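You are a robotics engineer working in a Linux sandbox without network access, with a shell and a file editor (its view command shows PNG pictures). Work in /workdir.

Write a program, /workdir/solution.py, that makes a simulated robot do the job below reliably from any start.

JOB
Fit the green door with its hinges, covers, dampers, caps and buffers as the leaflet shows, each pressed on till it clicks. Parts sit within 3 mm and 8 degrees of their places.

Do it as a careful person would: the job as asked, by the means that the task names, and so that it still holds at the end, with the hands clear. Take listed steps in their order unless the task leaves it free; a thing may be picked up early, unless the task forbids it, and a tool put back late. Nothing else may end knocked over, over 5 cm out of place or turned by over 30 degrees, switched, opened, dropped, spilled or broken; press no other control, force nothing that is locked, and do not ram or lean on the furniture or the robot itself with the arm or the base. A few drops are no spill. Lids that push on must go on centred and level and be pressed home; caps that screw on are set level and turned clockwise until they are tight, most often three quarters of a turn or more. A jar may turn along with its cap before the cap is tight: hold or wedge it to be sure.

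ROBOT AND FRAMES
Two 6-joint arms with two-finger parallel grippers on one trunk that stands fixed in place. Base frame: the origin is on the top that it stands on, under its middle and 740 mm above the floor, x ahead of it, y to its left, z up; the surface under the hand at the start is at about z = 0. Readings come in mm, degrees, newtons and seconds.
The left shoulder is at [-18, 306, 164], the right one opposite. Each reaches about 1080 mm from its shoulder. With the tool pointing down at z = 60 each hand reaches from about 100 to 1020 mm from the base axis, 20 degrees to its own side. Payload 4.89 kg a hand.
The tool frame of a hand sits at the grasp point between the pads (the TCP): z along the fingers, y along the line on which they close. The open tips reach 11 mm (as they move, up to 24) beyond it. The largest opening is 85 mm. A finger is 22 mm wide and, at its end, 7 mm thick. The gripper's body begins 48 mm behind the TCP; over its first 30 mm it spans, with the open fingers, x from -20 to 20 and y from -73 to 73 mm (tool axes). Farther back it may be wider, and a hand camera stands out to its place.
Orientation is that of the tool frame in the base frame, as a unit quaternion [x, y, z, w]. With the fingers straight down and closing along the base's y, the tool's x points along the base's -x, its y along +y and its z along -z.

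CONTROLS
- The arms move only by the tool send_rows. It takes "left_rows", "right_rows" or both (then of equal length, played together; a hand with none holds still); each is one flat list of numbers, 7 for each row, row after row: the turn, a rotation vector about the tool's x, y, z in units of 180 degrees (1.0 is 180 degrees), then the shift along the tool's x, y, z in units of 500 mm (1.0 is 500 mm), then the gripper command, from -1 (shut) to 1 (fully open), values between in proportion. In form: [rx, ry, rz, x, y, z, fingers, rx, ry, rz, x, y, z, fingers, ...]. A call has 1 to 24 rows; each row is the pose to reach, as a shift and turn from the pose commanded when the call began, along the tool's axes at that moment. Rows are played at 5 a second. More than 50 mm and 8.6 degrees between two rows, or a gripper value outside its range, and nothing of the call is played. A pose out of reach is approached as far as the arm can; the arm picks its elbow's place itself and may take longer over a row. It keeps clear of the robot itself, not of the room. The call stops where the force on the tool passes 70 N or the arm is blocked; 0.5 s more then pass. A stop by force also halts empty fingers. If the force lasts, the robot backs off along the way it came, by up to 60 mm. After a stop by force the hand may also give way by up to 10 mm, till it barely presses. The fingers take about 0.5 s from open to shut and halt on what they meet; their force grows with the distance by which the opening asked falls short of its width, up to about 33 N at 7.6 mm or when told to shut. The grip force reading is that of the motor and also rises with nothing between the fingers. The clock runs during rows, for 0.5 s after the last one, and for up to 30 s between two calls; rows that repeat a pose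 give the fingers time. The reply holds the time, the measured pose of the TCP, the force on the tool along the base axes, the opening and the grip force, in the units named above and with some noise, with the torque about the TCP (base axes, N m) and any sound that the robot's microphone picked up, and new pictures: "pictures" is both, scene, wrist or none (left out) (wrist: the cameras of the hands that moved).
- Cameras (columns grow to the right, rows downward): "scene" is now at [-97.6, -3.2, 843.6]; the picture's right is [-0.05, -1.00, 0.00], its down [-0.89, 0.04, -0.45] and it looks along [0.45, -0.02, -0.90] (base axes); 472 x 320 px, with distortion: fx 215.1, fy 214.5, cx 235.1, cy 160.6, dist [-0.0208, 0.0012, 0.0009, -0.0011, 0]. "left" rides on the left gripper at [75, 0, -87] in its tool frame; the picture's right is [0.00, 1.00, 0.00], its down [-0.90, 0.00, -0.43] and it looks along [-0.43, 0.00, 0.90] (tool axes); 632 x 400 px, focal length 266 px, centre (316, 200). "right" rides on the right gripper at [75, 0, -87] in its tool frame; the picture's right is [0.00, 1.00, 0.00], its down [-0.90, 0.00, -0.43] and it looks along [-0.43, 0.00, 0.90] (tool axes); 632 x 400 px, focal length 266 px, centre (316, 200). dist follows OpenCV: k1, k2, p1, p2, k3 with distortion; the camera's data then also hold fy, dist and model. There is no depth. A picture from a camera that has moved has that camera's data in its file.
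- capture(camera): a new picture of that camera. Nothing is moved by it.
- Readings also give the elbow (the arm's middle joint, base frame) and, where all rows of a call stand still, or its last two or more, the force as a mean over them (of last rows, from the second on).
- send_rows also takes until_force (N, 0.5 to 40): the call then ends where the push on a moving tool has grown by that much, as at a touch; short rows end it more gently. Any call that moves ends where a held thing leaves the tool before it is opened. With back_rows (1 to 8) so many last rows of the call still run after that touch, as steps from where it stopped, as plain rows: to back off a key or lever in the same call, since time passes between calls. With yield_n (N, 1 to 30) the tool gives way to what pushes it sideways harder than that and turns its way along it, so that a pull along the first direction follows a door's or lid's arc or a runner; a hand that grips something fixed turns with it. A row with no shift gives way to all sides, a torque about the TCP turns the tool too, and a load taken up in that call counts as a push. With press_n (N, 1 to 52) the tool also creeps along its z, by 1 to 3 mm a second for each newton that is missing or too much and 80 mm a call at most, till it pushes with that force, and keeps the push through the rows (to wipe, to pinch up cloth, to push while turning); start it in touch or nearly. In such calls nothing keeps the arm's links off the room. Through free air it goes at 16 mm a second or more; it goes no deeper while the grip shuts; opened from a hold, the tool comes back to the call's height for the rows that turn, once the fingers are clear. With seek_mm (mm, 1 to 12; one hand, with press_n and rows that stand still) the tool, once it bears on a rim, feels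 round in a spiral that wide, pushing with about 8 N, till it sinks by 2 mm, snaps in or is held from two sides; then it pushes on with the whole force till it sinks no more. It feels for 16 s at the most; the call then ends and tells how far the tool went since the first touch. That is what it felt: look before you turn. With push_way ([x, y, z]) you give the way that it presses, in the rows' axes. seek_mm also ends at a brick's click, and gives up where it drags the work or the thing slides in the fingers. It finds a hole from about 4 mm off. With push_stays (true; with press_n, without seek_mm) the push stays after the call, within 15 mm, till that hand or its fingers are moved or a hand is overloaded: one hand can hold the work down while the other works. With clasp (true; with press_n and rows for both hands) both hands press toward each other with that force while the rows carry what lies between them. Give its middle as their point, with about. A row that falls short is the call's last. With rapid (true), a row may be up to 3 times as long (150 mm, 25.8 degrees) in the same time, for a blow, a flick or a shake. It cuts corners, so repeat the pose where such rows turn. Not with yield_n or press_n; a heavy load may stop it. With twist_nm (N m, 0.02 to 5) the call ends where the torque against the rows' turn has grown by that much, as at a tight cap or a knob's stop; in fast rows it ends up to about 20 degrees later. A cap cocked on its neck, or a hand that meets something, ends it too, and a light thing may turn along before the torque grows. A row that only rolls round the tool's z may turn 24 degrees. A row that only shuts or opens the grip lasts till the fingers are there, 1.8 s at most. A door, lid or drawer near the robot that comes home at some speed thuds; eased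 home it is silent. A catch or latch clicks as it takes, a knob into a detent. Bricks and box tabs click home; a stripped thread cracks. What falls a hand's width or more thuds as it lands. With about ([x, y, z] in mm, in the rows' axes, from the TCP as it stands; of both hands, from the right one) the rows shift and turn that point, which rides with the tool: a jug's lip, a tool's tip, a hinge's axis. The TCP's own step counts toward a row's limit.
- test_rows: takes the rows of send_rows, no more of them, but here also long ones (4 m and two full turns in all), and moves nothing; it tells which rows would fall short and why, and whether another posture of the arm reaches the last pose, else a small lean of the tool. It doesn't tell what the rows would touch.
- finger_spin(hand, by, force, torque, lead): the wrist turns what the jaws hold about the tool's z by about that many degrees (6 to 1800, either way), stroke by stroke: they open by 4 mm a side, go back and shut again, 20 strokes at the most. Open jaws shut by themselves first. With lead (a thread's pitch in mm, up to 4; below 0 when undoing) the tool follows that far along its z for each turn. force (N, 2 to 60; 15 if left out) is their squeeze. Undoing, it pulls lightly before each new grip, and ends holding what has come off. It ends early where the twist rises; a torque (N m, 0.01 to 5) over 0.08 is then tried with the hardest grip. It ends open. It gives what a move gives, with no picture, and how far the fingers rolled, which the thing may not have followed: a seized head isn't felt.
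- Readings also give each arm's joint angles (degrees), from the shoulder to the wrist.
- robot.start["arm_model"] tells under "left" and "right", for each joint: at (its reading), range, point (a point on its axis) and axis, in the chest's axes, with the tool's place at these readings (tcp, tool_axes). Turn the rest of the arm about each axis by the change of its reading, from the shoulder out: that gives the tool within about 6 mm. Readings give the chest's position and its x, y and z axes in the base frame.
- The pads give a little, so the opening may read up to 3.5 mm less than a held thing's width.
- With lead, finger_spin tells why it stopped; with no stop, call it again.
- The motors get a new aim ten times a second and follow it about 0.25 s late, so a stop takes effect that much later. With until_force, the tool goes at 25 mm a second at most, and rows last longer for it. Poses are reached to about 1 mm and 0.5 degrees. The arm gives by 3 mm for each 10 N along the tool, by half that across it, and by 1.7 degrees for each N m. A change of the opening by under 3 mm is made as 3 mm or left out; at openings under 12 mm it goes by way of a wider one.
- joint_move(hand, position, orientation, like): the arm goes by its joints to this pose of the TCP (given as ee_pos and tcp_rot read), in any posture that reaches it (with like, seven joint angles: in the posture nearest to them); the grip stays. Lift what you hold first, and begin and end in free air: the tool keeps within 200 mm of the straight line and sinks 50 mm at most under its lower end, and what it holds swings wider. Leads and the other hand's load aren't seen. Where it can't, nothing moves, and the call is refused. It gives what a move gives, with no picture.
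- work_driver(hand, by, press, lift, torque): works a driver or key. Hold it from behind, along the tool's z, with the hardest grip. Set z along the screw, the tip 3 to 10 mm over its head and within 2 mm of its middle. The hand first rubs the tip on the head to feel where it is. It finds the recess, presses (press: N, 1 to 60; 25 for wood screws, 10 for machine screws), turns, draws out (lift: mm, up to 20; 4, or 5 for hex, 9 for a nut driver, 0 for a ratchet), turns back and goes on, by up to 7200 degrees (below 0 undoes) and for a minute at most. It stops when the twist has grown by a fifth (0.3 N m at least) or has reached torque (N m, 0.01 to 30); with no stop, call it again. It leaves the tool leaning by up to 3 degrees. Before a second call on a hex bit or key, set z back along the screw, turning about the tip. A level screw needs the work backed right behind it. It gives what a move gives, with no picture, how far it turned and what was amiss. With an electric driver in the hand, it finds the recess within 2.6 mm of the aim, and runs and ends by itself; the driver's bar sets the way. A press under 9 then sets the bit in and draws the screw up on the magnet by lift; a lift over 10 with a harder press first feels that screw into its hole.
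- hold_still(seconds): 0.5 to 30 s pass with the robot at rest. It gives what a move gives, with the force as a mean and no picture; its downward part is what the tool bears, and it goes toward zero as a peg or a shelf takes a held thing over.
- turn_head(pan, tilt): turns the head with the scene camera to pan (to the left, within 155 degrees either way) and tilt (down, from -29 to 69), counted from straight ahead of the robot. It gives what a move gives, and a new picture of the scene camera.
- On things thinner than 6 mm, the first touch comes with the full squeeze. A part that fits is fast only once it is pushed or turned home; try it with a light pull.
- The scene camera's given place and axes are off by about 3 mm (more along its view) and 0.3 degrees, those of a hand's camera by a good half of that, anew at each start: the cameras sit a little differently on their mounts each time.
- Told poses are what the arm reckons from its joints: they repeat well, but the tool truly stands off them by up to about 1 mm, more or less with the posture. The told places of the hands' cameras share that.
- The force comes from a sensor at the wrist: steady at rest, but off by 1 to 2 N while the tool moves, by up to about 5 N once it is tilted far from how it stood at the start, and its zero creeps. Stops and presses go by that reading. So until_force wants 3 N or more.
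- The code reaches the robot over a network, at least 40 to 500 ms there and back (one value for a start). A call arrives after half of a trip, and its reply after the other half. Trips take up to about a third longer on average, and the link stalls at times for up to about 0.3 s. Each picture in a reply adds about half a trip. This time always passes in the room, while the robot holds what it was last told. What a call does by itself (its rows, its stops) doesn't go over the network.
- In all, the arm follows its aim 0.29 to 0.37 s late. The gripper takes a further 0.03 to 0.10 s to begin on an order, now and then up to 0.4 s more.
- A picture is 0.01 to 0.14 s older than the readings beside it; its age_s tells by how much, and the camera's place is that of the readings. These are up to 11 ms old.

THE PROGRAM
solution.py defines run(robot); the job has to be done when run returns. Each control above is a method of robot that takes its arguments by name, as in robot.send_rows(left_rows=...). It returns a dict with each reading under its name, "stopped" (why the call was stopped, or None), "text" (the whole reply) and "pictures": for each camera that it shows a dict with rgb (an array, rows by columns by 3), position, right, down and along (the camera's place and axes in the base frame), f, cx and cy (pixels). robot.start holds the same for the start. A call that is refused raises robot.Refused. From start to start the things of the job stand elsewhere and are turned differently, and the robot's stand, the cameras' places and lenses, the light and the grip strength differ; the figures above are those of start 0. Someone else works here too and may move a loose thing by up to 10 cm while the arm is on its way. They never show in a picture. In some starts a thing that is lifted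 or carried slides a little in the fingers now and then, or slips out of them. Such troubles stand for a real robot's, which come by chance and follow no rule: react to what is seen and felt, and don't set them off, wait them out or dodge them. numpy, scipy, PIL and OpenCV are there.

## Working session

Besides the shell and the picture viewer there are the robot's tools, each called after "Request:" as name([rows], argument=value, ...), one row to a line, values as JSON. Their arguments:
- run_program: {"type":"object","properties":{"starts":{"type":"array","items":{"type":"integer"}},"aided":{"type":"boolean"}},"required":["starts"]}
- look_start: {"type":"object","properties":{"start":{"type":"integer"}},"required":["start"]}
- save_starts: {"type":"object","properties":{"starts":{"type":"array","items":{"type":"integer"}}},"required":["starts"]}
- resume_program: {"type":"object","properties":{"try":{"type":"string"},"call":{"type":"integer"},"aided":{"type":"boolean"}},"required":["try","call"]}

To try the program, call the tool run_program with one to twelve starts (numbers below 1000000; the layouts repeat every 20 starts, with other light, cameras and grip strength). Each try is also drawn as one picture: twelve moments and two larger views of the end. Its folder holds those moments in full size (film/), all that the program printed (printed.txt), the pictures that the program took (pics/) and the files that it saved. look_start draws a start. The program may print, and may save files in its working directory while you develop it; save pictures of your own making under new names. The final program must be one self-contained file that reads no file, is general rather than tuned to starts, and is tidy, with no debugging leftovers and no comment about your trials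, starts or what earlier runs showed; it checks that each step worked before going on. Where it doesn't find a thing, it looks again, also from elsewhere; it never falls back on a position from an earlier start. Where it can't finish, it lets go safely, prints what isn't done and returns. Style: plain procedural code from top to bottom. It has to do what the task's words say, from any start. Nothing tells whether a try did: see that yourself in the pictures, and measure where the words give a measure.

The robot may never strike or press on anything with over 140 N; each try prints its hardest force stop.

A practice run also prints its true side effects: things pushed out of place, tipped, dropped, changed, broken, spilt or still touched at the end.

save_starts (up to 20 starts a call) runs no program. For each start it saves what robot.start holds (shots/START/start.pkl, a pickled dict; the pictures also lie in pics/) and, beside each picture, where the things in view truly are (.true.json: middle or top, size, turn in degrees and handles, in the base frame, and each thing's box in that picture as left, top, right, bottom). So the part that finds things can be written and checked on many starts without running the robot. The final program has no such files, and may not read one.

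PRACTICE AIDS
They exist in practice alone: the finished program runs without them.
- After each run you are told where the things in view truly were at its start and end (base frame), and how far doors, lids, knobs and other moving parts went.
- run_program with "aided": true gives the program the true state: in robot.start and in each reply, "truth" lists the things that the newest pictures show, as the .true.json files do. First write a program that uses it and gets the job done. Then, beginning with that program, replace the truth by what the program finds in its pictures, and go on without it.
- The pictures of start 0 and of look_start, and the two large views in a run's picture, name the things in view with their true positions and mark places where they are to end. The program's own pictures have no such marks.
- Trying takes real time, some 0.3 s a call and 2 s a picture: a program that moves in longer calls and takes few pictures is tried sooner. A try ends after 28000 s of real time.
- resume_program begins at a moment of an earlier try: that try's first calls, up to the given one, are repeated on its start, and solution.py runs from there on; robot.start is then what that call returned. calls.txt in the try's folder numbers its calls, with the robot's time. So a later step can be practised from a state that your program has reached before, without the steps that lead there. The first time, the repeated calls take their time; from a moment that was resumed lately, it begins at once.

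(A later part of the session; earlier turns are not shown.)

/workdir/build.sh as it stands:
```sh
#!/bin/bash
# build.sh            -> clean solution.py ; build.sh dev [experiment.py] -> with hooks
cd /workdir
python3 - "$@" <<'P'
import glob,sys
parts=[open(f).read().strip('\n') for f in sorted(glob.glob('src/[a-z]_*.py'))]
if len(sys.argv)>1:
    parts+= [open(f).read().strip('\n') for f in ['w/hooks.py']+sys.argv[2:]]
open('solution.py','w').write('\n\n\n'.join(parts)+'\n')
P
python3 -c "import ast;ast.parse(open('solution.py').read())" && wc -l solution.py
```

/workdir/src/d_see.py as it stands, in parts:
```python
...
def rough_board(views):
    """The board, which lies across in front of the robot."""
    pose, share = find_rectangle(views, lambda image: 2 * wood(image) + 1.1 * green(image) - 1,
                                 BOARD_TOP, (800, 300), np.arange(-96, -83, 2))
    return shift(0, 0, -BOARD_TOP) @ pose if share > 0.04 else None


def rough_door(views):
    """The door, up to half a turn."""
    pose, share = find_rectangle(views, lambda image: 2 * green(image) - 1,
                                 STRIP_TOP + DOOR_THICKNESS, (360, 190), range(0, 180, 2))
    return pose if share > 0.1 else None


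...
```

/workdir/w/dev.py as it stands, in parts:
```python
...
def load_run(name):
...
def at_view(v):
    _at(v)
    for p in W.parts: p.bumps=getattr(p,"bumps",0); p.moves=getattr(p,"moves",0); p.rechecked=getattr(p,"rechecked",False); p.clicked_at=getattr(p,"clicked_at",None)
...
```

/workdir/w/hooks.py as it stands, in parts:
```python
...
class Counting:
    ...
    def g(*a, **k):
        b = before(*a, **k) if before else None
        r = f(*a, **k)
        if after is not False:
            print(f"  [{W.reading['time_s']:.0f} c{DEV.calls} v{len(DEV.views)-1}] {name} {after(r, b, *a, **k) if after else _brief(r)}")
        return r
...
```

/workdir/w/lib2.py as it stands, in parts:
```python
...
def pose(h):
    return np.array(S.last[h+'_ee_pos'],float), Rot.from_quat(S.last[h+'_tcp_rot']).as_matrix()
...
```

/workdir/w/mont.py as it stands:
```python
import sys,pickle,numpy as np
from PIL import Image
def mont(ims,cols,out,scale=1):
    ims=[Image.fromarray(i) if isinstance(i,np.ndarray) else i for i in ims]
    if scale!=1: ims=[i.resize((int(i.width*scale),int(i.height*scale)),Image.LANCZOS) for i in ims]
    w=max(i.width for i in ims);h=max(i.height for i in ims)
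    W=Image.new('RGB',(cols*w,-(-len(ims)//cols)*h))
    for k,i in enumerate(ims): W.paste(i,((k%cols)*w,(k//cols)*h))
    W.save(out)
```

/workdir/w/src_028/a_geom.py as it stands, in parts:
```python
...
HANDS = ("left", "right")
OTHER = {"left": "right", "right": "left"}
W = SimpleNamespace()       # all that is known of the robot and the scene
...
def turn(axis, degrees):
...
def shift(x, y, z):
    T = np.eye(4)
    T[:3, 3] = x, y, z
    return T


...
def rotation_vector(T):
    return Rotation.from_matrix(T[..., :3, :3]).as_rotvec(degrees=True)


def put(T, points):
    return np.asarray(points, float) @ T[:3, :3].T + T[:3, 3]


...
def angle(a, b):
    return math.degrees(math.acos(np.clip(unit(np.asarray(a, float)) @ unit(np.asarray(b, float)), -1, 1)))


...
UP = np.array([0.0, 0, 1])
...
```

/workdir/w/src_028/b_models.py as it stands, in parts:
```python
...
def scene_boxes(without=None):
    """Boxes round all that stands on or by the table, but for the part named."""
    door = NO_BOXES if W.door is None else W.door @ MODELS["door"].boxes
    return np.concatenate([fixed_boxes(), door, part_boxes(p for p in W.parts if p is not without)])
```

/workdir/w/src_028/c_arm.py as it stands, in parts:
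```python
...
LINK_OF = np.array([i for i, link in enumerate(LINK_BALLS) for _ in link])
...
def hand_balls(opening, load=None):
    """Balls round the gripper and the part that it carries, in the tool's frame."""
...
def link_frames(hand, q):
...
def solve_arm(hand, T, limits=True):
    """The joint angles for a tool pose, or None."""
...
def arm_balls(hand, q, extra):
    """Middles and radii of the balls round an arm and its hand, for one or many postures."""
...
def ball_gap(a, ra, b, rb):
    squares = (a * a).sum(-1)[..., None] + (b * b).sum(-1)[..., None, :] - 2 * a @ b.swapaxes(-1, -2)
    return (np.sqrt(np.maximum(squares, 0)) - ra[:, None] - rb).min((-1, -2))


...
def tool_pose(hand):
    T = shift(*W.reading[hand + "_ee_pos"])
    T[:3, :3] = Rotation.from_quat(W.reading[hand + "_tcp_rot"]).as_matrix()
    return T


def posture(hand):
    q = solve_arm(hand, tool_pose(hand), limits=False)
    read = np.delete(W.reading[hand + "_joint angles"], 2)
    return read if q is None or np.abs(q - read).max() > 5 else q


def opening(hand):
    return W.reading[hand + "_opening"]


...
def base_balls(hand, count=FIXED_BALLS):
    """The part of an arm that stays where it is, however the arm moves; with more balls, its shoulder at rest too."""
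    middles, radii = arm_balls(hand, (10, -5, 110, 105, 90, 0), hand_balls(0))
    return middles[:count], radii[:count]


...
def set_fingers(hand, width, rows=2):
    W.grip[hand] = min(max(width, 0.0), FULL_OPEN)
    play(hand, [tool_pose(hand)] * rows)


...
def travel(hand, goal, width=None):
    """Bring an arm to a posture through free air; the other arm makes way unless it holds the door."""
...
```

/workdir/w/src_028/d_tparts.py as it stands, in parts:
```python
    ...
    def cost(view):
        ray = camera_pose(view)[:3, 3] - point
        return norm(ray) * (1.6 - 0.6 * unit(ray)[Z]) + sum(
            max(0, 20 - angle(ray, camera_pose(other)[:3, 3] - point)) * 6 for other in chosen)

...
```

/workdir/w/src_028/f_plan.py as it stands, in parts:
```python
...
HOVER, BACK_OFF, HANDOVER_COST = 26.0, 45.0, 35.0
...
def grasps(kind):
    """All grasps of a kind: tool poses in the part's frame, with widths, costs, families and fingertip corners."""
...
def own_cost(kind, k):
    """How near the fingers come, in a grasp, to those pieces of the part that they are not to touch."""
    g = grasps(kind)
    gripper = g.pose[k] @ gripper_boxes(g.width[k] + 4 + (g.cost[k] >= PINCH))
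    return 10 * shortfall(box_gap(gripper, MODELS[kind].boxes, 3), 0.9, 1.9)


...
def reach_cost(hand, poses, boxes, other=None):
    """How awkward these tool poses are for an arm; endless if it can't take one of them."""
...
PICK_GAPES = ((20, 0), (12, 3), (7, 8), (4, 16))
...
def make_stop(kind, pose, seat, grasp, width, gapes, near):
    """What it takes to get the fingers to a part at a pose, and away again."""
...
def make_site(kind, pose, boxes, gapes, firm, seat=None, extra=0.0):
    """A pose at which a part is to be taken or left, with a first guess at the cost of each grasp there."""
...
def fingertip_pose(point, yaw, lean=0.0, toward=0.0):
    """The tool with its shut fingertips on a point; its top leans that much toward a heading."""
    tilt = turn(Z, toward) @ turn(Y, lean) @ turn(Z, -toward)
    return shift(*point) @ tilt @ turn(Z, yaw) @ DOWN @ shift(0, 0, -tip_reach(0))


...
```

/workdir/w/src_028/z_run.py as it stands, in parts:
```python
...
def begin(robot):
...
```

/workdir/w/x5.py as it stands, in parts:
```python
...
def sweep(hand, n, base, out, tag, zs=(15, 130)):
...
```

View /tmp/o.png

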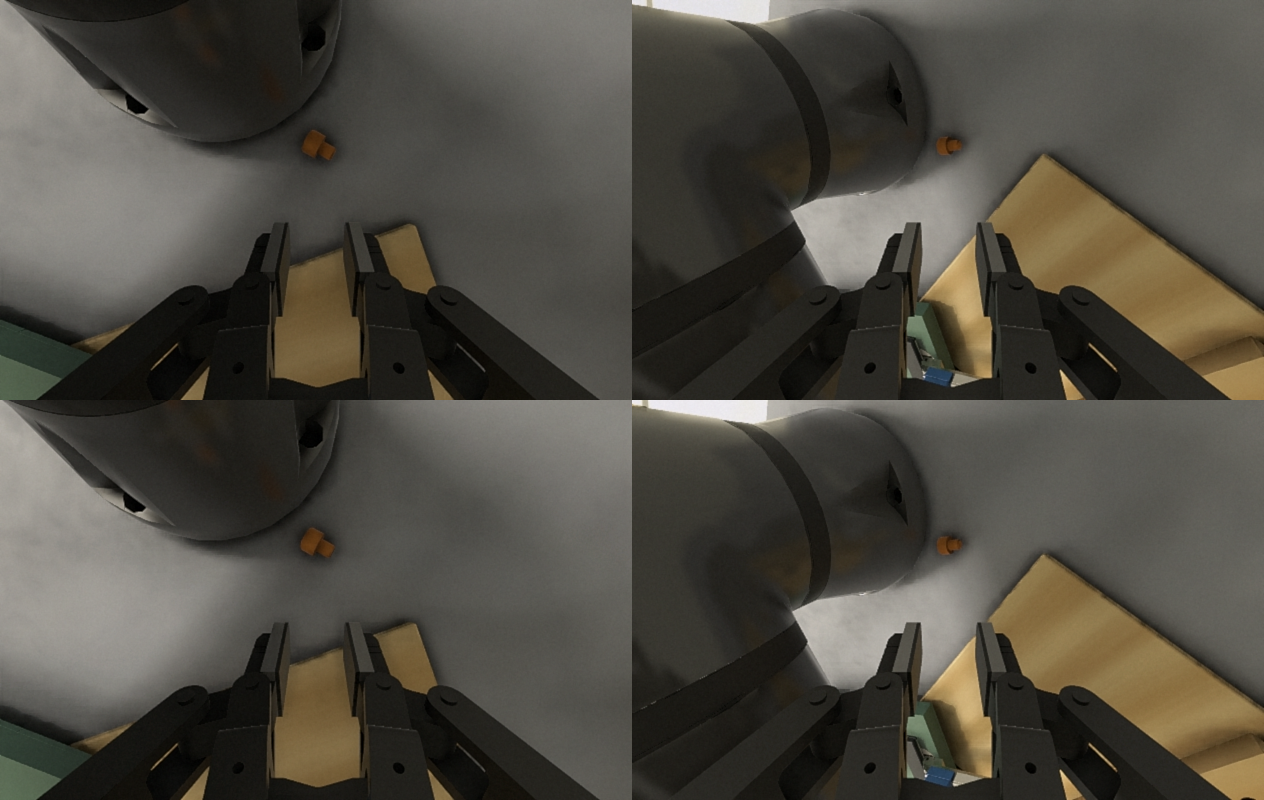

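```bash
cd /workdir; cat w/x5.py; cat > /tmp/t8.py <<'E'
exec(open('/workdir/w/dev.py').read())
views,log=load_run('029_start178')
at_view(views[118]); W.balked={h:[] for h in HANDS}; W.daring=12
p=[p for p in W.parts if p.seat is None][0]
boxes=scene_boxes(p); g=grasps('buffer')
site=make_site('buffer',p.pose,boxes,PICK_GAPES,False)
ks=np.flatnonzero(np.isfinite(site.guess)); print(len(ks))
for hand in HANDS:
    rows=[]
    for k in ks:
        T=p.pose@g.pose[k]; q=solve_arm(hand,T)
        if q is None: continue
        m,r=arm_balls(hand,q,hand_balls(g.width[k]+4)); link=np.r_[LINK_OF,np.full(len(r)-len(LINK_OF),5)]
        s1=min(ball_gap(m[link<=1],r[link<=1],m[link>=3],r[link>=3]),ball_gap(m,r,*base_balls(OTHER[hand])))
        m,r=arm_balls(hand,q,hand_balls(40))
        s2=min(ball_gap(m[link<=1],r[link<=1],m[link>=3],r[link>=3]),ball_gap(m,r,*base_balls(OTHER[hand])))
        rows.append((s1,s2,k,q))
    rows.sort(key=lambda r:-r[0]); print(hand,len(rows))
    n=0
    for s1,s2,k,q in rows[:400]:
        T=p.pose@g.pose[k]
        st=make_stop('buffer',p.pose,None,g.pose[k],g.width[k],PICK_GAPES,site.near)
        if st.cost<np.inf and own_cost('buffer',k)<np.inf:
            way=[T,shift(0,0,BACK_OFF)@T,T@shift(0,0,-BACK_OFF)]
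            print(round(s1,1),round(s2,1),k,'w',g.width[k],'c',round(g.cost[k]),'tilt',round(angle(T[:3,Z],-UP)),q.round(),'room',round(st.cost),[round(min(999,reach_cost(hand,[x],boxes))) for x in way]); n+=1
            if n>9: break
E
python3 /tmp/t8.py
```

```text
import re
def try_poses(hand, poses):
    back, rows = inv(tool_pose(hand)), []
    for T in poses:
        step = back @ T
        rows += [*rotation_vector(step) / 180, *step[:3, 3] / 500, W.grip[hand] / 42.5 - 1]
    return W.robot.test_rows(**{hand + "_rows": [float(v) for v in rows]})["text"]
def sweep(hand, n, base, out, tag, zs=(15, 130)):
    R = W.random; q0 = posture(hand); done = 0; t0 = time.time()
    extra, other = hand_balls(opening(hand)), standing_balls(OTHER[hand])
    centre = W.shoulder[base] * (1, 1, 0); side = 1 if base == "left" else -1
    while done < n and time.time() - t0 < 2.5 * n:
        bearing = -side * R.uniform(-45, 100)
        outw = put(turn(Z, bearing), (1, 0, 0))
        toward = bearing + R.uniform(-100, 100)
        T = fingertip_pose(centre + UP * R.uniform(*zs), R.uniform(0, 360), R.uniform(0, 72), toward)
        poses = [shift(*outw * r) @ T for r in np.arange(330, 50, -5.)]
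        qs = [solve_arm(hand, P) for P in poses]
        keep = [k for k, q in enumerate(qs) if q is not None]
        if len(keep) < 20: continue
        ks = [k for j, k in enumerate(keep) if k - keep[0] == j]
        qq = np.array([qs[k] for k in ks])
        if len(qq) < 20 or np.abs(np.diff(qq, axis=0)).max() > 10: continue
        gaps = arm_gap(hand, qq, extra, HEAD_POST, other)
        if gaps.min() > 12 or gaps[0] < 30: continue
        first = max(0, np.argmax(gaps < 34) - 1)
        qq = qq[first:first + 19]
        lead = q0 + np.outer(np.arange(1, 25) / 24, qq[0] - q0)
        if len(qq) < 8 or arm_gap(hand, lead, extra, HEAD_POST, other).min() < 24: continue
        rows = np.vstack([q0 + np.outer(np.arange(1, 6) / 6, qq[0] - q0), qq])
        try: text = try_poses(hand, link_frames(hand, rows)[-1])
        except Exception as e: continue
        out.append((tag, hand, rows, posture(OTHER[hand]), opening(OTHER[hand]), opening(hand), text)); done += 1
    print(tag, done, round(time.time() - t0))
    pickle.dump(out, open("sweep.pkl", "wb"))
def experiment(robot):
    views = begin(robot); out = []
    W.board, W.door = rough_board(views), rough_door(views)
    hand = "right" if W.board[Y, 3] > 40 else "left"; other = OTHER[hand]
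    travel(other, np.array([10., -25, 120, 95, 90, 0]))
    travel(hand, np.array([10., -10, 115, 105, 90, 0]))
    for width in 0, 36, 85:
        set_fingers(hand, width, 4)
        sweep(hand, 200, hand, out, "own")
    set_fingers(hand, 36, 4)
    sweep(hand, 100, hand, out, "ownhigh", (130, 300))
    for rest in [35., -15, 60, 45, 90, 0], [70., -15, 60, 45, 90, 0], [135., -15, 60, 45, 90, 0]:
        try:
            travel(other, np.array(rest))
            travel(hand, np.array([50., 10, 100, 110, 90, -30]))
        except Setback as e:
            print(rest, e); continue
        sweep(hand, 120, other, out, "other")
3648
left 525
-8.7 -9.9 20064 w 13.6 c 113 tilt 45 [-62.  -7. 152. 102. 104. 165.] room 11 [999, 999, 2]
-8.7 -9.9 20065 w 13.6 c 113 tilt 45 [-62.  -7. 152. 102. 104. -15.] room 11 [999, 999, 0]
-9.1 -10.0 19787 w 13.6 c 107 tilt 60 [-59.  10. 145.  96. 105.  -9.] room 3 [999, 999, 999]
-9.4 -10.6 20052 w 13.6 c 113 tilt 45 [-62.  -7. 152. 102. 105. 165.] room 1 [999, 999, 2]
-9.4 -10.6 20053 w 13.6 c 113 tilt 45 [-62.  -7. 152. 102. 105. -15.] room 1 [999, 999, 0]
-9.6 -10.5 19775 w 13.6 c 107 tilt 60 [-59.   9. 145.  95. 105.  -9.] room 0 [999, 999, 999]
-10.0 -10.9 19785 w 13.6 c 103 tilt 60 [-59.  10. 145.  96. 105.  -9.] room 12 [999, 999, 999]
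-10.0 -11.0 19763 w 13.6 c 107 tilt 60 [-59.   9. 145.  95. 105.  -9.] room 0 [999, 999, 999]
-10.1 -11.3 20040 w 13.6 c 113 tilt 45 [-62.  -8. 152. 101. 105. 165.] room 0 [999, 999, 2]
-10.1 -11.3 20041 w 13.6 c 113 tilt 45 [-62.  -8. 152. 101. 105. -15.] room 0 [999, 999, 0]
right 2192
-16.0 -16.0 7712 w 7.6 c 11 tilt 0 [  74.   67.   31.   99.   90. -147.] room 0 [999, 999, 999]
-16.1 -16.1 7714 w 7.6 c 12 tilt 0 [  74.   67.   31.   99.   90. -147.] room 0 [999, 999, 999]
-16.2 -16.2 7716 w 7.6 c 14 tilt 0 [  74.   67.   31.   98.   90. -147.] room 0 [999, 999, 999]
-16.9 -16.9 7706 w 7.6 c 6 tilt 0 [  74.   67.   32.   99.   90. -147.] room 0 [999, 999, 999]
-17.0 -17.0 7708 w 7.6 c 6 tilt 0 [  74.   67.   32.   99.   90. -147.] room 0 [999, 999, 999]
-17.1 -17.1 7710 w 7.6 c 8 tilt 0 [  74.   67.   32.   99.   90. -147.] room 0 [999, 999, 999]
-17.8 -17.8 7698 w 7.6 c 1 tilt 0 [  75.   67.   32.   99.   90. -147.] room 0 [999, 999, 999]
-17.9 -17.9 7700 w 7.6 c 1 tilt 0 [  75.   67.   32.   99.   90. -147.] room 0 [999, 999, 999]
-18.0 -18.0 7702 w 7.6 c 3 tilt 0 [  75.   67.   32.   99.   90. -147.] room 0 [999, 999, 999]
-18.1 -18.1 7704 w 7.6 c 15 tilt 0 [  75.   67.   32.   99.   90. -147.] room 0 [999, 999, 999]
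```

```bash
cd /workdir; find runs -name "sweep.pkl" | head; python3 - <<'E'
import pickle,glob
f=sorted(glob.glob('/workdir/runs/*/sweep.pkl'))[-1]
d=pickle.load(open(f,'rb')); print(len(d))
for x in d[:3]+d[-2:]: print(x[0],x[1],x[5],x[6][:400])
E
cat > w/x6.py <<'E'
import re
def try_poses(hand, poses):
    back, rows = inv(tool_pose(hand)), []
    for T in poses:
        step = back @ T
        rows += [*rotation_vector(step) / 180, *step[:3, 3] / 500, W.grip[hand] / 42.5 - 1]
    return W.robot.test_rows(**{hand + "_rows": [float(v) for v in rows]})["text"]
def radial(hand, base, bearing, lean, toward, yaw, out):
    centre = W.shoulder[base] * (1, 1, 0); outw = put(turn(Z, bearing), (1, 0, 0))
    T = fingertip_pose(centre + UP * (2 + 11 * math.sin(math.radians(lean))), bearing + toward + yaw, lean, bearing + toward)
    radii = np.arange(136, 62, -4.)
    qs = [solve_arm(hand, shift(*outw * r) @ T) for r in radii]
    n = next((k for k, q in enumerate(qs) if q is None), len(qs))
    if n < 4: return
    qq, q0 = np.array(qs[:n]), posture(hand)
    rows = np.vstack([q0 + np.outer(np.arange(1, 6) / 6, qq[0] - q0), qq])
    try: text = try_poses(hand, link_frames(hand, rows)[-1])
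    except Exception as e: text = "refused " + str(e)
    out.append((hand, base, opening(hand), bearing, lean, toward, yaw, radii[:n], qq, posture(OTHER[hand]), text))
    pickle.dump(out, open("radial.pkl", "wb"))
def experiment(robot):
    views = begin(robot); out = []
    W.board, W.door = rough_board(views), rough_door(views)
    travel("right", np.array([10., -25, 120, 95, 90, 0]))
    travel("left", solve_arm("left", fingertip_pose((230, 440, 70), 20, 45, 20)))
    for width in 85, 50, 26, 0:
        set_fingers("left", width, 4)
        for lean, toward, yaw in itertools.product((35, 45, 55, 62), (-25, 0, 25), (0, 180)):
            radial("left", "left", 19, lean, toward, yaw, out)
    travel("left", np.array([135., -15, 60, 45, 90, 0]))
    travel("right", solve_arm("right", fingertip_pose((230, 400, 90), 0, 15, 0)))
    for width in 85, 26:
        set_fingers("right", width, 4)
        for lean, toward, yaw in itertools.product((0, 15, 30, 45), (-50, -25, 0), (0, 180, 90)):
            radial("right", "left", 19, lean, toward, yaw, out)
E
./build.sh dev w/x6.py
```

```text
runs/020_start10/sweep.pkl
runs/020_start8/sweep.pkl
runs/013_start7/sweep.pkl
1060
own right 0.0 right hand would fall short: row 13, 14, 15, 16, 17 (row 13: the arm would meet the robot's body; short by 7.0 mm and 0.0 degrees; no clear posture reaches the last pose from here; it does with the tool turned by [-14.0, -6.0, 0.0] degrees about the base axes)
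own right 0.0 right hand would fall short: row 15, 16, 17, 18, 19, 20, 21, 22, 23, 24 (row 15: the arm would meet the robot's body; short by 5.0 mm and 0.0 degrees; no clear posture reaches the last pose from here)
own right 0.0 right hand would fall short: row 14, 15, 16, 17, 18, 19, 20, 21, 22, 23, 24 (row 14: the arm would meet the robot's body; short by 7.0 mm and 0.0 degrees; no clear posture reaches the last pose from here; it does with the tool turned by [-24.0, 17.0, 4.0] degrees about the base axes)
other right 36.0 right hand would fall short: row 17, 18, 19, 20, 21, 22, 23 (row 17: the arm would meet the other arm; short by 8.0 mm and 0.0 degrees; no clear posture reaches the last pose from here)
other right 36.0 right hand would fall short: row 17, 18, 19, 20, 21, 22, 23 (row 17: the arm would meet the robot's body; short by 7.0 mm and 0.0 degrees; no clear posture reaches the last pose from here)
2704 solution.py
```

Request:
run_program(starts=[18], aided=true)

```text
start 18: the program ran to its end; ended at 28 s after 94 calls; force stops 0; side effects: none; picture: runs/030_start18/film.png
truly, at the start (base frame, mm): green cupboard door middle [296.0, 106.0, 25.0], turned -41.0 degrees; cup hinge middle [459.0, 370.0, 26.0], turned 111.0 degrees; cup hinge middle [201.0, -192.0, 19.0], turned 73.0 degrees; cup cover middle [270.0, 360.0, 13.0], turned -90.0 degrees; cup cover middle [292.0, -315.0, 11.0], turned -18.0 degrees; hinge damper middle [256.0, 426.0, 20.0], turned -115.0 degrees; hinge damper middle [333.0, -178.0, 20.0], turned -111.0 degrees; arm cap middle [514.0, 449.0, 10.0], turned 5.0 degrees; arm cap middle [509.0, -152.0, 15.0], turned 43.0 degrees; leaflet middle [625.0, 90.0, 133.0], turned -90.0 degrees; hinge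 parts board middle [365.0, 90.0, 13.0], turned -90.0 degrees; leaflet middle [559.0, -750.0, 133.0], turned -90.0 degrees; pad plate middle [395.0, -625.0, 5.0], turned -90.0 degrees
truly, at the end (base frame, mm): green cupboard door middle [296.0, 106.0, 25.0], turned -41.0 degrees; cup hinge middle [459.0, 370.0, 26.0], turned 111.0 degrees; cup hinge middle [201.0, -192.0, 19.0], turned 73.0 degrees; cup cover middle [292.0, -315.0, 11.0], turned -18.0 degrees; hinge damper middle [333.0, -178.0, 20.0], turned -111.0 degrees; arm cap middle [514.0, 449.0, 10.0], turned 5.0 degrees; arm cap middle [509.0, -152.0, 15.0], turned 43.0 degrees; door buffer middle [288.0, -189.0, 16.0], turned 123.0 degrees; hinge parts board middle [365.0, 90.0, 13.0], turned -90.0 degrees; cracked rubber mount middle [293.0, -555.0, 28.0], turned -90.0 degrees; cracked rubber mount middle [248.0, -555.0, 28.0], turned -90.0 degrees; cracked rubber mount middle [203.0, -555.0, 28.0], turned -90.0 degrees; new rubber mount middle [293.0, -595.0, 28.0], turned -90.0 degrees; new rubber mount middle [248.0, -595.0, 28.0], turned -90.0 degrees; spares block middle [225.0, -575.0, 8.0], turned -90.0 degrees
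Traceback (most recent call last):
  File "solution.py", line 2596, in run
    (globals().get("experiment") or _run)(robot)
    ~~~~~~~~~~~~~~~~~~~~~~~~~~~~~~~~~~~~~^^^^^^^
  File "solution.py", line 2699, in experiment
    travel("left", np.array([135., -15, 60, 45, 90, 0]))
    ~~~~~~^^^^^^^^^^^^^^^^^^^^^^^^^^^^^^^^^^^^^^^^^^^^^^
  File "solution.py", line 623, in travel
    raise Setback(f"there is no room for the {hand} arm")
<run_path>.Setback: there is no room for the left arm

dev: sim 24.9 real 57 cpu 2 views 0
```

```bash
cd /workdir && ls && ls runs/030_start18 && cat w/x6.py && wc -l src/*.py
```

```text
build.sh
pics
resume.sh
runs
shots
solution.py
src
start0
w
calls.txt
dev.pkl
film
film.png
log.txt
pics
printed.txt
radial.pkl
solution.py
import re
def try_poses(hand, poses):
    back, rows = inv(tool_pose(hand)), []
    for T in poses:
        step = back @ T
        rows += [*rotation_vector(step) / 180, *step[:3, 3] / 500, W.grip[hand] / 42.5 - 1]
    return W.robot.test_rows(**{hand + "_rows": [float(v) for v in rows]})["text"]
def radial(hand, base, bearing, lean, toward, yaw, out):
    centre = W.shoulder[base] * (1, 1, 0); outw = put(turn(Z, bearing), (1, 0, 0))
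    T = fingertip_pose(centre + UP * (2 + 11 * math.sin(math.radians(lean))), bearing + toward + yaw, lean, bearing + toward)
    radii = np.arange(136, 62, -4.)
    qs = [solve_arm(hand, shift(*outw * r) @ T) for r in radii]
    n = next((k for k, q in enumerate(qs) if q is None), len(qs))
    if n < 4: return
    qq, q0 = np.array(qs[:n]), posture(hand)
    rows = np.vstack([q0 + np.outer(np.arange(1, 6) / 6, qq[0] - q0), qq])
    try: text = try_poses(hand, link_frames(hand, rows)[-1])
    except Exception as e: text = "refused " + str(e)
    out.append((hand, base, opening(hand), bearing, lean, toward, yaw, radii[:n], qq, posture(OTHER[hand]), text))
    pickle.dump(out, open("radial.pkl", "wb"))
def experiment(robot):
    views = begin(robot); out = []
    W.board, W.door = rough_board(views), rough_door(views)
    travel("right", np.array([10., -25, 120, 95, 90, 0]))
    travel("left", solve_arm("left", fingertip_pose((230, 440, 70), 20, 45, 20)))
    for width in 85, 50, 26, 0:
        set_fingers("left", width, 4)
        for lean, toward, yaw in itertools.product((35, 45, 55, 62), (-25, 0, 25), (0, 180)):
            radial("left", "left", 19, lean, toward, yaw, out)
    travel("left", np.array([135., -15, 60, 45, 90, 0]))
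    travel("right", solve_arm("right", fingertip_pose((230, 400, 90), 0, 15, 0)))
    for width in 85, 26:
        set_fingers("right", width, 4)
        for lean, toward, yaw in itertools.product((0, 15, 30, 45), (-50, -25, 0), (0, 180, 90)):
            radial("right", "left", 19, lean, toward, yaw, out)
   154 src/a_geom.py
   185 src/b_models.py
   344 src/c_arm.py
   255 src/d_see.py
   239 src/d_tparts.py
   379 src/e_look.py
   497 src/f_plan.py
   258 src/g_act.py
   216 src/z_run.py
  2527 total
```

```bash
cd /workdir && cat src/c_arm.py
```

```text
# ---------------------------------------------------------------- the arms

# The left arm; the right one is its mirror image.
SHOULDER = np.array([60.0, 420, 164])
UPPER_ARM, FOREARM, SIDE_STEP, WRIST, TOOL = 425.0, 392.0, 134.0, 100.0, 242.0
JOINT_LOW = np.array([-100.0, -75, 12, -20, 22, -171])
JOINT_HIGH = np.array([150.0, 105, 157, 265, 158, 171])
MIRROR = np.diag([1.0, -1, 1, 1])
FULL_OPEN = 85.0

# Balls round each link: their middles in the link's frame, and their radii.
LINK_BALLS = [
    [(0, 0, -150, 94), (0, 0, -108, 94), (0, 0, -25, 72), (0, 0, 0, 76), (0, -50, 0, 64), (0, -134, 0, 80)],
    [(0, -138, z, 62 if z < 100 else 52) for z in range(50, 400, 45)]
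    + [(0, -s, UPPER_ARM, 58) for s in (7, 55, 105, 150, 190)],
    [(0, -7, z, 42) for z in range(70, 380, 38)] + [(0, -s, FOREARM, 43) for s in (-15, 20, 60, 100)],
    [(x, 0, 0, 43) for x in (-12, 25, 65, 105)],
    [(0, 0, z, 42) for z in (-262, -225, -195, -165, -140, -118)],
]
FIXED_BALLS = 4
RADII = np.array([ball[3] for link in LINK_BALLS for ball in link], float)
LINK_OF = np.array([i for i, link in enumerate(LINK_BALLS) for _ in link])


def tip_reach(opening):
    """How far the fingertips stand beyond the tool's origin."""
    return math.sqrt(57.15 ** 2 - (opening / 2 - 5.35) ** 2) - 32.7


def gripper_boxes(opening):
    half, tip = opening / 2, tip_reach(opening)

    def link(y0, z0, y1, z1, thickness, width):
        length = math.hypot(y1 - y0, z1 - z0)
        return shift(0, y0, z0) @ turn(X, math.degrees(math.atan2(y0 - y1, z1 - z0))) @ box(
            -width / 2, width / 2, -thickness / 2, thickness / 2, -5, length + 5)

    elbow = np.interp(opening, (0, 23, 50, 85), (54, 58, 61, 63)), np.interp(opening, (0, 85), (-62, -85))
    finger = np.array([
        box(-11, 11, half, half + 6.5, tip - 38, tip), box(-8, 8, half + 6.5, half + 13, tip - 38, tip - 6),
        box(-14, 14, half + 1, half + 31, tip - 52, tip - 38),
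        link(half + 25, tip - 47, *elbow, 14, 26), link(half + 7.5, tip - 48, 13, -80, 12, 39)])
    body = [box(-16, 16, -42, 42, -102, -47), box(-36, 36, -36, 36, -156, -102), box(-57, -30, -18, 18, -119, -81),
            box(61, 96, -16, 16, -114, -82), box(36, 66, -8, 8, -126, -102)]
    return np.concatenate([finger, turn(Z, 180) @ finger, body])


def hand_balls(opening, load=None):
    """Balls round the gripper and the part that it carries, in the tool's frame."""
    half, tip = opening / 2, tip_reach(opening)
    balls = [(0, 0, -75, 36), (75, 0, -100, 26), (48, 0, -114, 16), (-28, 0, -100, 34)]
    for side in (-1, 1):
        balls += [(0, side * (41 + half / 7), tip - 99, 28), (0, side * (half + 17), tip - 53, 22),
                  (0, side * (half + 5), tip - 23, 16), (0, side * (half + 1), tip - 11, 17)]
    if load is not None:
        m = MODELS[load.kind]
        cells = np.floor((m.at - m.middle) / 24 + 0.5)
        for cell in np.unique(cells, axis=0):
            points = m.at[(cells == cell).all(1)]
            middle = (points.min(0) + points.max(0)) / 2
            balls.append((*put(load.in_hand, middle), norm(points - middle, axis=1).max()))
    return np.array(balls)


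def link_frames(hand, q):
    q = np.asarray(q, float)
    base = shift(*SHOULDER) @ turn(Z, -q[..., 0])
    upper = base @ turn(Y, q[..., 1])
    fore = upper @ shift(0, 0, UPPER_ARM) @ turn(Y, q[..., 2])
    wrist = fore @ shift(0, -SIDE_STEP, FOREARM) @ turn(Y, -q[..., 3])
    tool = wrist @ shift(WRIST, 0, 0) @ turn(X, q[..., 4] - 90) @ turn(Z, q[..., 5]) @ DOWN @ shift(0, 0, TOOL)
    frames = [base, upper, fore, wrist, tool]
    return frames if hand == "left" else [MIRROR @ f for f in frames[:4]] + [MIRROR @ tool @ MIRROR]


def solve_arm(hand, T, limits=True):
    """The joint angles for a tool pose, or None."""
    if hand == "right":
        T = MIRROR @ T @ MIRROR
    wrist = T[:3, 3] - TOOL * T[:3, Z] - SHOULDER
    out = math.hypot(wrist[X], wrist[Y])
    if out < SIDE_STEP + (30 if limits else 0):
        return None
    swing = -math.degrees(math.atan2(wrist[Y], wrist[X]) + math.asin(SIDE_STEP / out))
    M = turn(Z, swing) @ T @ DOWN
    pitch = math.atan2(M[0, 2], M[2, 2])
    x = math.sqrt(out ** 2 - SIDE_STEP ** 2) - WRIST * math.cos(pitch)
    z = wrist[Z] + WRIST * math.sin(pitch)
    c = (x * x + z * z - UPPER_ARM ** 2 - FOREARM ** 2) / (2 * UPPER_ARM * FOREARM)
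    if abs(c) > 1:
        return None
    elbow = math.acos(c)
    lift = math.atan2(x, z) - math.atan2(FOREARM * math.sin(elbow), UPPER_ARM + FOREARM * c)
    q = np.r_[swing, np.degrees([lift, elbow, lift + elbow - pitch, math.acos(np.clip(M[1, 2], -1, 1)),
                                 math.atan2(M[1, 0], M[1, 1])])]
    if q[0] < JOINT_LOW[0] - 30:
        q[0] += 360
    return q if not limits or ((q > JOINT_LOW) & (q < JOINT_HIGH)).all() else None


def arm_balls(hand, q, extra):
    """Middles and radii of the balls round an arm and its hand, for one or many postures."""
    frames = link_frames(hand, q)
    local = [np.array(link, float) for link in LINK_BALLS] + [extra]
    middles = [b[:, :3] @ f[..., :3, :3].swapaxes(-1, -2) + f[..., None, :3, 3]
               for b, f in zip(local, frames + frames[-1:])]
    return np.concatenate(middles, -2), np.r_[RADII, extra[:, 3]]


def ball_gap(a, ra, b, rb):
    squares = (a * a).sum(-1)[..., None] + (b * b).sum(-1)[..., None, :] - 2 * a @ b.swapaxes(-1, -2)
    return (np.sqrt(np.maximum(squares, 0)) - ra[:, None] - rb).min((-1, -2))


def arm_gap(hand, q, extra, boxes, other=None, hand_too=True):
    """The least gap of an arm from the boxes, itself, the other arm's balls and postures that it has balked at."""
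    middles, radii = arm_balls(hand, q, extra)
    link = np.r_[LINK_OF, np.full(len(extra), 5)]
    moving = (link > 0) & ((link < 5) | hand_too)
    gap = (point_gaps(middles[..., moving, :], boxes).min(-1) - radii[moving]).min(-1)
    for near, far in ((link <= 1, link >= 3), (link == 2, link == 5)):
        gap = np.minimum(gap, W.daring + ball_gap(middles[..., near, :], radii[near], middles[..., far, :], radii[far]))
    if other is not None:
        gap = np.minimum(gap, W.daring + ball_gap(middles, radii, *other))
    for balked in W.balked[hand]:
        gap = np.minimum(gap, 2 * np.abs(q - balked).max(-1))
    return gap


def tool_pose(hand):
    T = shift(*W.reading[hand + "_ee_pos"])
    T[:3, :3] = Rotation.from_quat(W.reading[hand + "_tcp_rot"]).as_matrix()
    return T


def posture(hand):
    q = solve_arm(hand, tool_pose(hand), limits=False)
    read = np.delete(W.reading[hand + "_joint angles"], 2)
    return read if q is None or np.abs(q - read).max() > 5 else q


def opening(hand):
    return W.reading[hand + "_opening"]


def force(hand):
    return np.array(W.reading[hand + "_contact_force"], float)


def standing_balls(hand):
    middles, radii = arm_balls(hand, posture(hand), hand_balls(opening(hand), W.load[hand]))
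    return middles, radii + np.r_[np.where(LINK_OF > 0, 18, 0), np.full(len(radii) - len(LINK_OF), 8)]


@functools.cache
def base_balls(hand, count=FIXED_BALLS):
    """The part of an arm that stays where it is, however the arm moves; with more balls, its shoulder at rest too."""
    middles, radii = arm_balls(hand, (10, -5, 110, 105, 90, 0), hand_balls(0))
    return middles[:count], radii[:count]


# ---------------------------------------------------------------- moving

def note(reading):
    W.reading = {**W.reading, "heard": None, **reading}
    W.clicks += str(reading.get("heard")).count("snap") + str(reading.get("heard")).count("click")
    return W.reading


def check_grip(hand):
    """Notice when a part is no longer between the fingers."""
    part = W.load[hand]
    if part is not None and opening(hand) < min(W.width[hand] - 4, 5):
        part.near, part.in_hand, W.load[hand] = tool_pose(hand)[:3, 3], None, None
        raise Setback(f"the {part.kind} has slipped from the fingers")


def play(hand, poses, **options):
    """Send the poses as rows. Tells why the hand was stopped, if it was."""
    poses = list(poses)
    while poses:
        back, rows, last, give = inv(tool_pose(hand)), [], None, 0.4 * norm(force(hand))
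        while poses and len(rows) < 24 * 7:
            step = back @ poses[0]
            vector = rotation_vector(step)
            if rows and norm(vector) > 150:
                break
            rows += [*vector / 180, *step[:3, 3] / 500, W.grip[hand] / FULL_OPEN * 2 - 1]
            last = poses.pop(0)
        stopped = note(W.robot.send_rows(**{hand + "_rows": [float(v) for v in rows]}, **options))["stopped"]
        check_grip(hand)
        if not stopped and "press_n" not in options and apart(tool_pose(hand), last)[0] > 10 + give:
            W.balked[hand] += [q for q in [solve_arm(hand, (poses or [last])[-1])] if q is not None]
            stopped = "it fell short"
        if stopped:
            return stopped
    return None


def line(start, goal, step=30.0):
    distance, degrees = apart(start, goal)
    count = max(1, math.ceil(distance / step), math.ceil(degrees / 7))
    vector, way = rotation_vector(inv(start) @ goal), goal[:3, 3] - start[:3, 3]
    return [shift(*way * k / count) @ start @ spin(vector * k / count) for k in range(1, count + 1)]


def slide(hand, goal, step=30.0, rest=0, **options):
    """Move the tool in a straight line."""
    return play(hand, line(tool_pose(hand), goal, step) + [goal] * rest, **options)


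def settle(hand, goal, tolerance=0.3):
    """Take out what is left of the error at a pose."""
    for _ in range(3):
        distance, degrees = apart(tool_pose(hand), goal)
        if distance < tolerance and degrees < 0.4:
            return
        slide(hand, goal, rest=1)


def set_fingers(hand, width, rows=2):
    W.grip[hand] = min(max(width, 0.0), FULL_OPEN)
    play(hand, [tool_pose(hand)] * rows)


def between(a, b, step=3.0):
    count = max(1, math.ceil(np.abs((b - a) * (1.5, 1.5, 1.3, 1, 1, 0.5)).max() / step))
    return a + np.outer(np.arange(1, count + 1) / count, b - a)


def find_path(hand, start, goal, extra, boxes, other):
    """Postures with free straight ways between them: direct, over the top, or by two random trees."""
    ends = arm_gap(hand, np.array([start, goal]), extra, boxes, other)
    end_tips = link_frames(hand, np.array([start, goal]))[-1][:, :3, 3]

    def free(a, b):
        q = between(a, b)
        from_ends = norm(link_frames(hand, q)[-1][:, None, :3, 3] - end_tips, axis=2)
        wanted = np.minimum(14, (ends - 2 + 0.12 * from_ends).min(1))
        return (arm_gap(hand, q, extra, boxes, other) > wanted).all()

    def shortened(path):
        short = [path[0]]
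        while len(path) > 1:
            k = next((k for k in range(len(path) - 1, 1, -1) if free(path[0], path[k])), 1)
            short.append(path[k])
            path = path[k:]
        return short

    for rise in (0, 30, 70, 130, 200):
        high = [solve_arm(hand, shift(0, 0, rise) @ link_frames(hand, q)[-1]) for q in (start, goal)]
        path = [start, *(q for q in high if rise and q is not None), goal]
        if all(free(a, b) for a, b in zip(path, path[1:])):
            return shortened(path)
    low = np.maximum(np.minimum(start, goal) - (50, 45, 45, 60, 45, 40), JOINT_LOW)
    high = np.minimum(np.maximum(start, goal) + (50, 20, 40, 60, 45, 40), JOINT_HIGH)
    trees = [[[start]], [[goal]]]
    for k in range(1500):
        aim = W.random.uniform(low, high)
        for tree in trees[k % 2], trees[1 - k % 2]:
            branch = min(tree, key=lambda b: norm(b[-1] - aim))
            if tree is trees[k % 2]:
                aim = branch[-1] + (aim - branch[-1]) * min(1, W.random.uniform(8, 45) / norm(aim - branch[-1]))
            if not free(branch[-1], aim):
                break
            tree.append(branch + [aim])
        else:
            return shortened(trees[0][-1] + trees[1][-1][-2::-1])
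    return None


def travel(hand, goal, width=None):
    """Bring an arm to a posture through free air; the other arm makes way unless it holds the door."""
    width = W.grip[hand] if width is None else width
    extra = hand_balls(opening(hand), W.load[hand])
    if W.load[hand] is None:
        extra = np.concatenate([extra, hand_balls(width)[4:]])
    boxes = scene_boxes()
    if arm_gap(hand, goal, extra[:1], boxes, hand_too=False) < 0:
        raise Setback(f"there is no room for the {hand} arm")
    make_way(OTHER[hand], arm_balls(hand, goal, extra), 65)
    if ball_gap(*arm_balls(hand, goal, extra), *standing_balls(OTHER[hand])) < -W.daring and W.holder is None:
        W.balked[hand].append(goal)
        raise Setback(f"the {OTHER[hand]} arm can't get out of the way")
    path = find_path(hand, posture(hand), goal, extra, boxes, standing_balls(OTHER[hand]))
    if path is None and W.holder is None:
        alone = find_path(hand, posture(hand), goal, extra, boxes, base_balls(OTHER[hand]))
        if alone is not None:
            way = np.concatenate([between(a, b, 12) for a, b in zip(alone, alone[1:])])
            middles, radii = arm_balls(hand, way, extra)
            make_way(OTHER[hand], (middles.reshape(-1, 3), np.tile(radii, len(way))))
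            path = find_path(hand, posture(hand), goal, extra, boxes, standing_balls(OTHER[hand]))
    if path is None:
        raise Setback(f"the {hand} arm finds no free way")
    W.grip[hand] = width
    follow(hand, path)


def follow(hand, path):
    poses = []
    for a, b in zip(path, path[1:]):
        for step in (8, 6, 4.5, 3.5, 2.5, 1.5, 0.8):
            piece = link_frames(hand, np.vstack([a, between(a, b, step)]))[-1]
            moves = inv(piece[:-1]) @ piece[1:]
            if norm(moves[:, :3, 3], axis=1).max() < 45 and norm(rotation_vector(moves), axis=1).max() < 8:
                break
        poses += list(piece[1:])
    start, stopped = tool_pose(hand), play(hand, poses)
    if stopped:
        reached = np.argmin([sum(apart(pose, tool_pose(hand))) for pose in poses])
        way_back = [start, *poses[:reached]][:-6:-1]
        play(hand, line(tool_pose(hand), way_back[0]) + way_back[1:])
        raise Setback(f"the {hand} arm did not get where it was sent: {stopped}")


RESTS = np.array([(swing, lift, elbow, lift + elbow, 90, 0.0) for swing in (-25, -10, 10, 35, 50, 60, 75, 100, 135)
                  for lift, elbow in ((-5, 110), (-25, 120), (-40, 135), (-15, 60), (0, 85), (0, 50))])


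def resting_balls(hand):
    """The balls round an arm in each of those resting postures that the room allows."""
    extra = hand_balls(FULL_OPEN)
    return arm_balls(hand, RESTS[arm_gap(hand, RESTS, extra, scene_boxes()) > 14], extra)


def make_way(hand, balls, room=30):
    """Put an idle arm to rest where it is clear of these balls."""
    start, extra = posture(hand), hand_balls(opening(hand), W.load[hand])

    def clearance(q):
        middles, radii = arm_balls(hand, q, extra)
        return ball_gap(middles[..., FIXED_BALLS:, :], radii[FIXED_BALLS:], *balls)

    if hand == W.holder or clearance(start) > room - 8:
        return
    boxes, other = scene_boxes(), standing_balls(OTHER[hand])
    rests = np.array([np.r_[rest[:5], start[5]] for rest in RESTS]).clip(JOINT_LOW, JOINT_HIGH)
    gaps = clearance(rests)
    costs = np.abs(rests - start).max(1) + 20 * np.maximum(room - gaps, 0) + 0.4 * np.maximum(150 - gaps, 0)
    usable = (arm_gap(hand, rests, extra, boxes, other) > 14) & (gaps > clearance(start) + 3)
    for rest in rests[usable][np.argsort(costs[usable])][:5]:
        path = find_path(hand, start, rest, extra, boxes, other)
        if path is not None:
            return follow(hand, path)
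```

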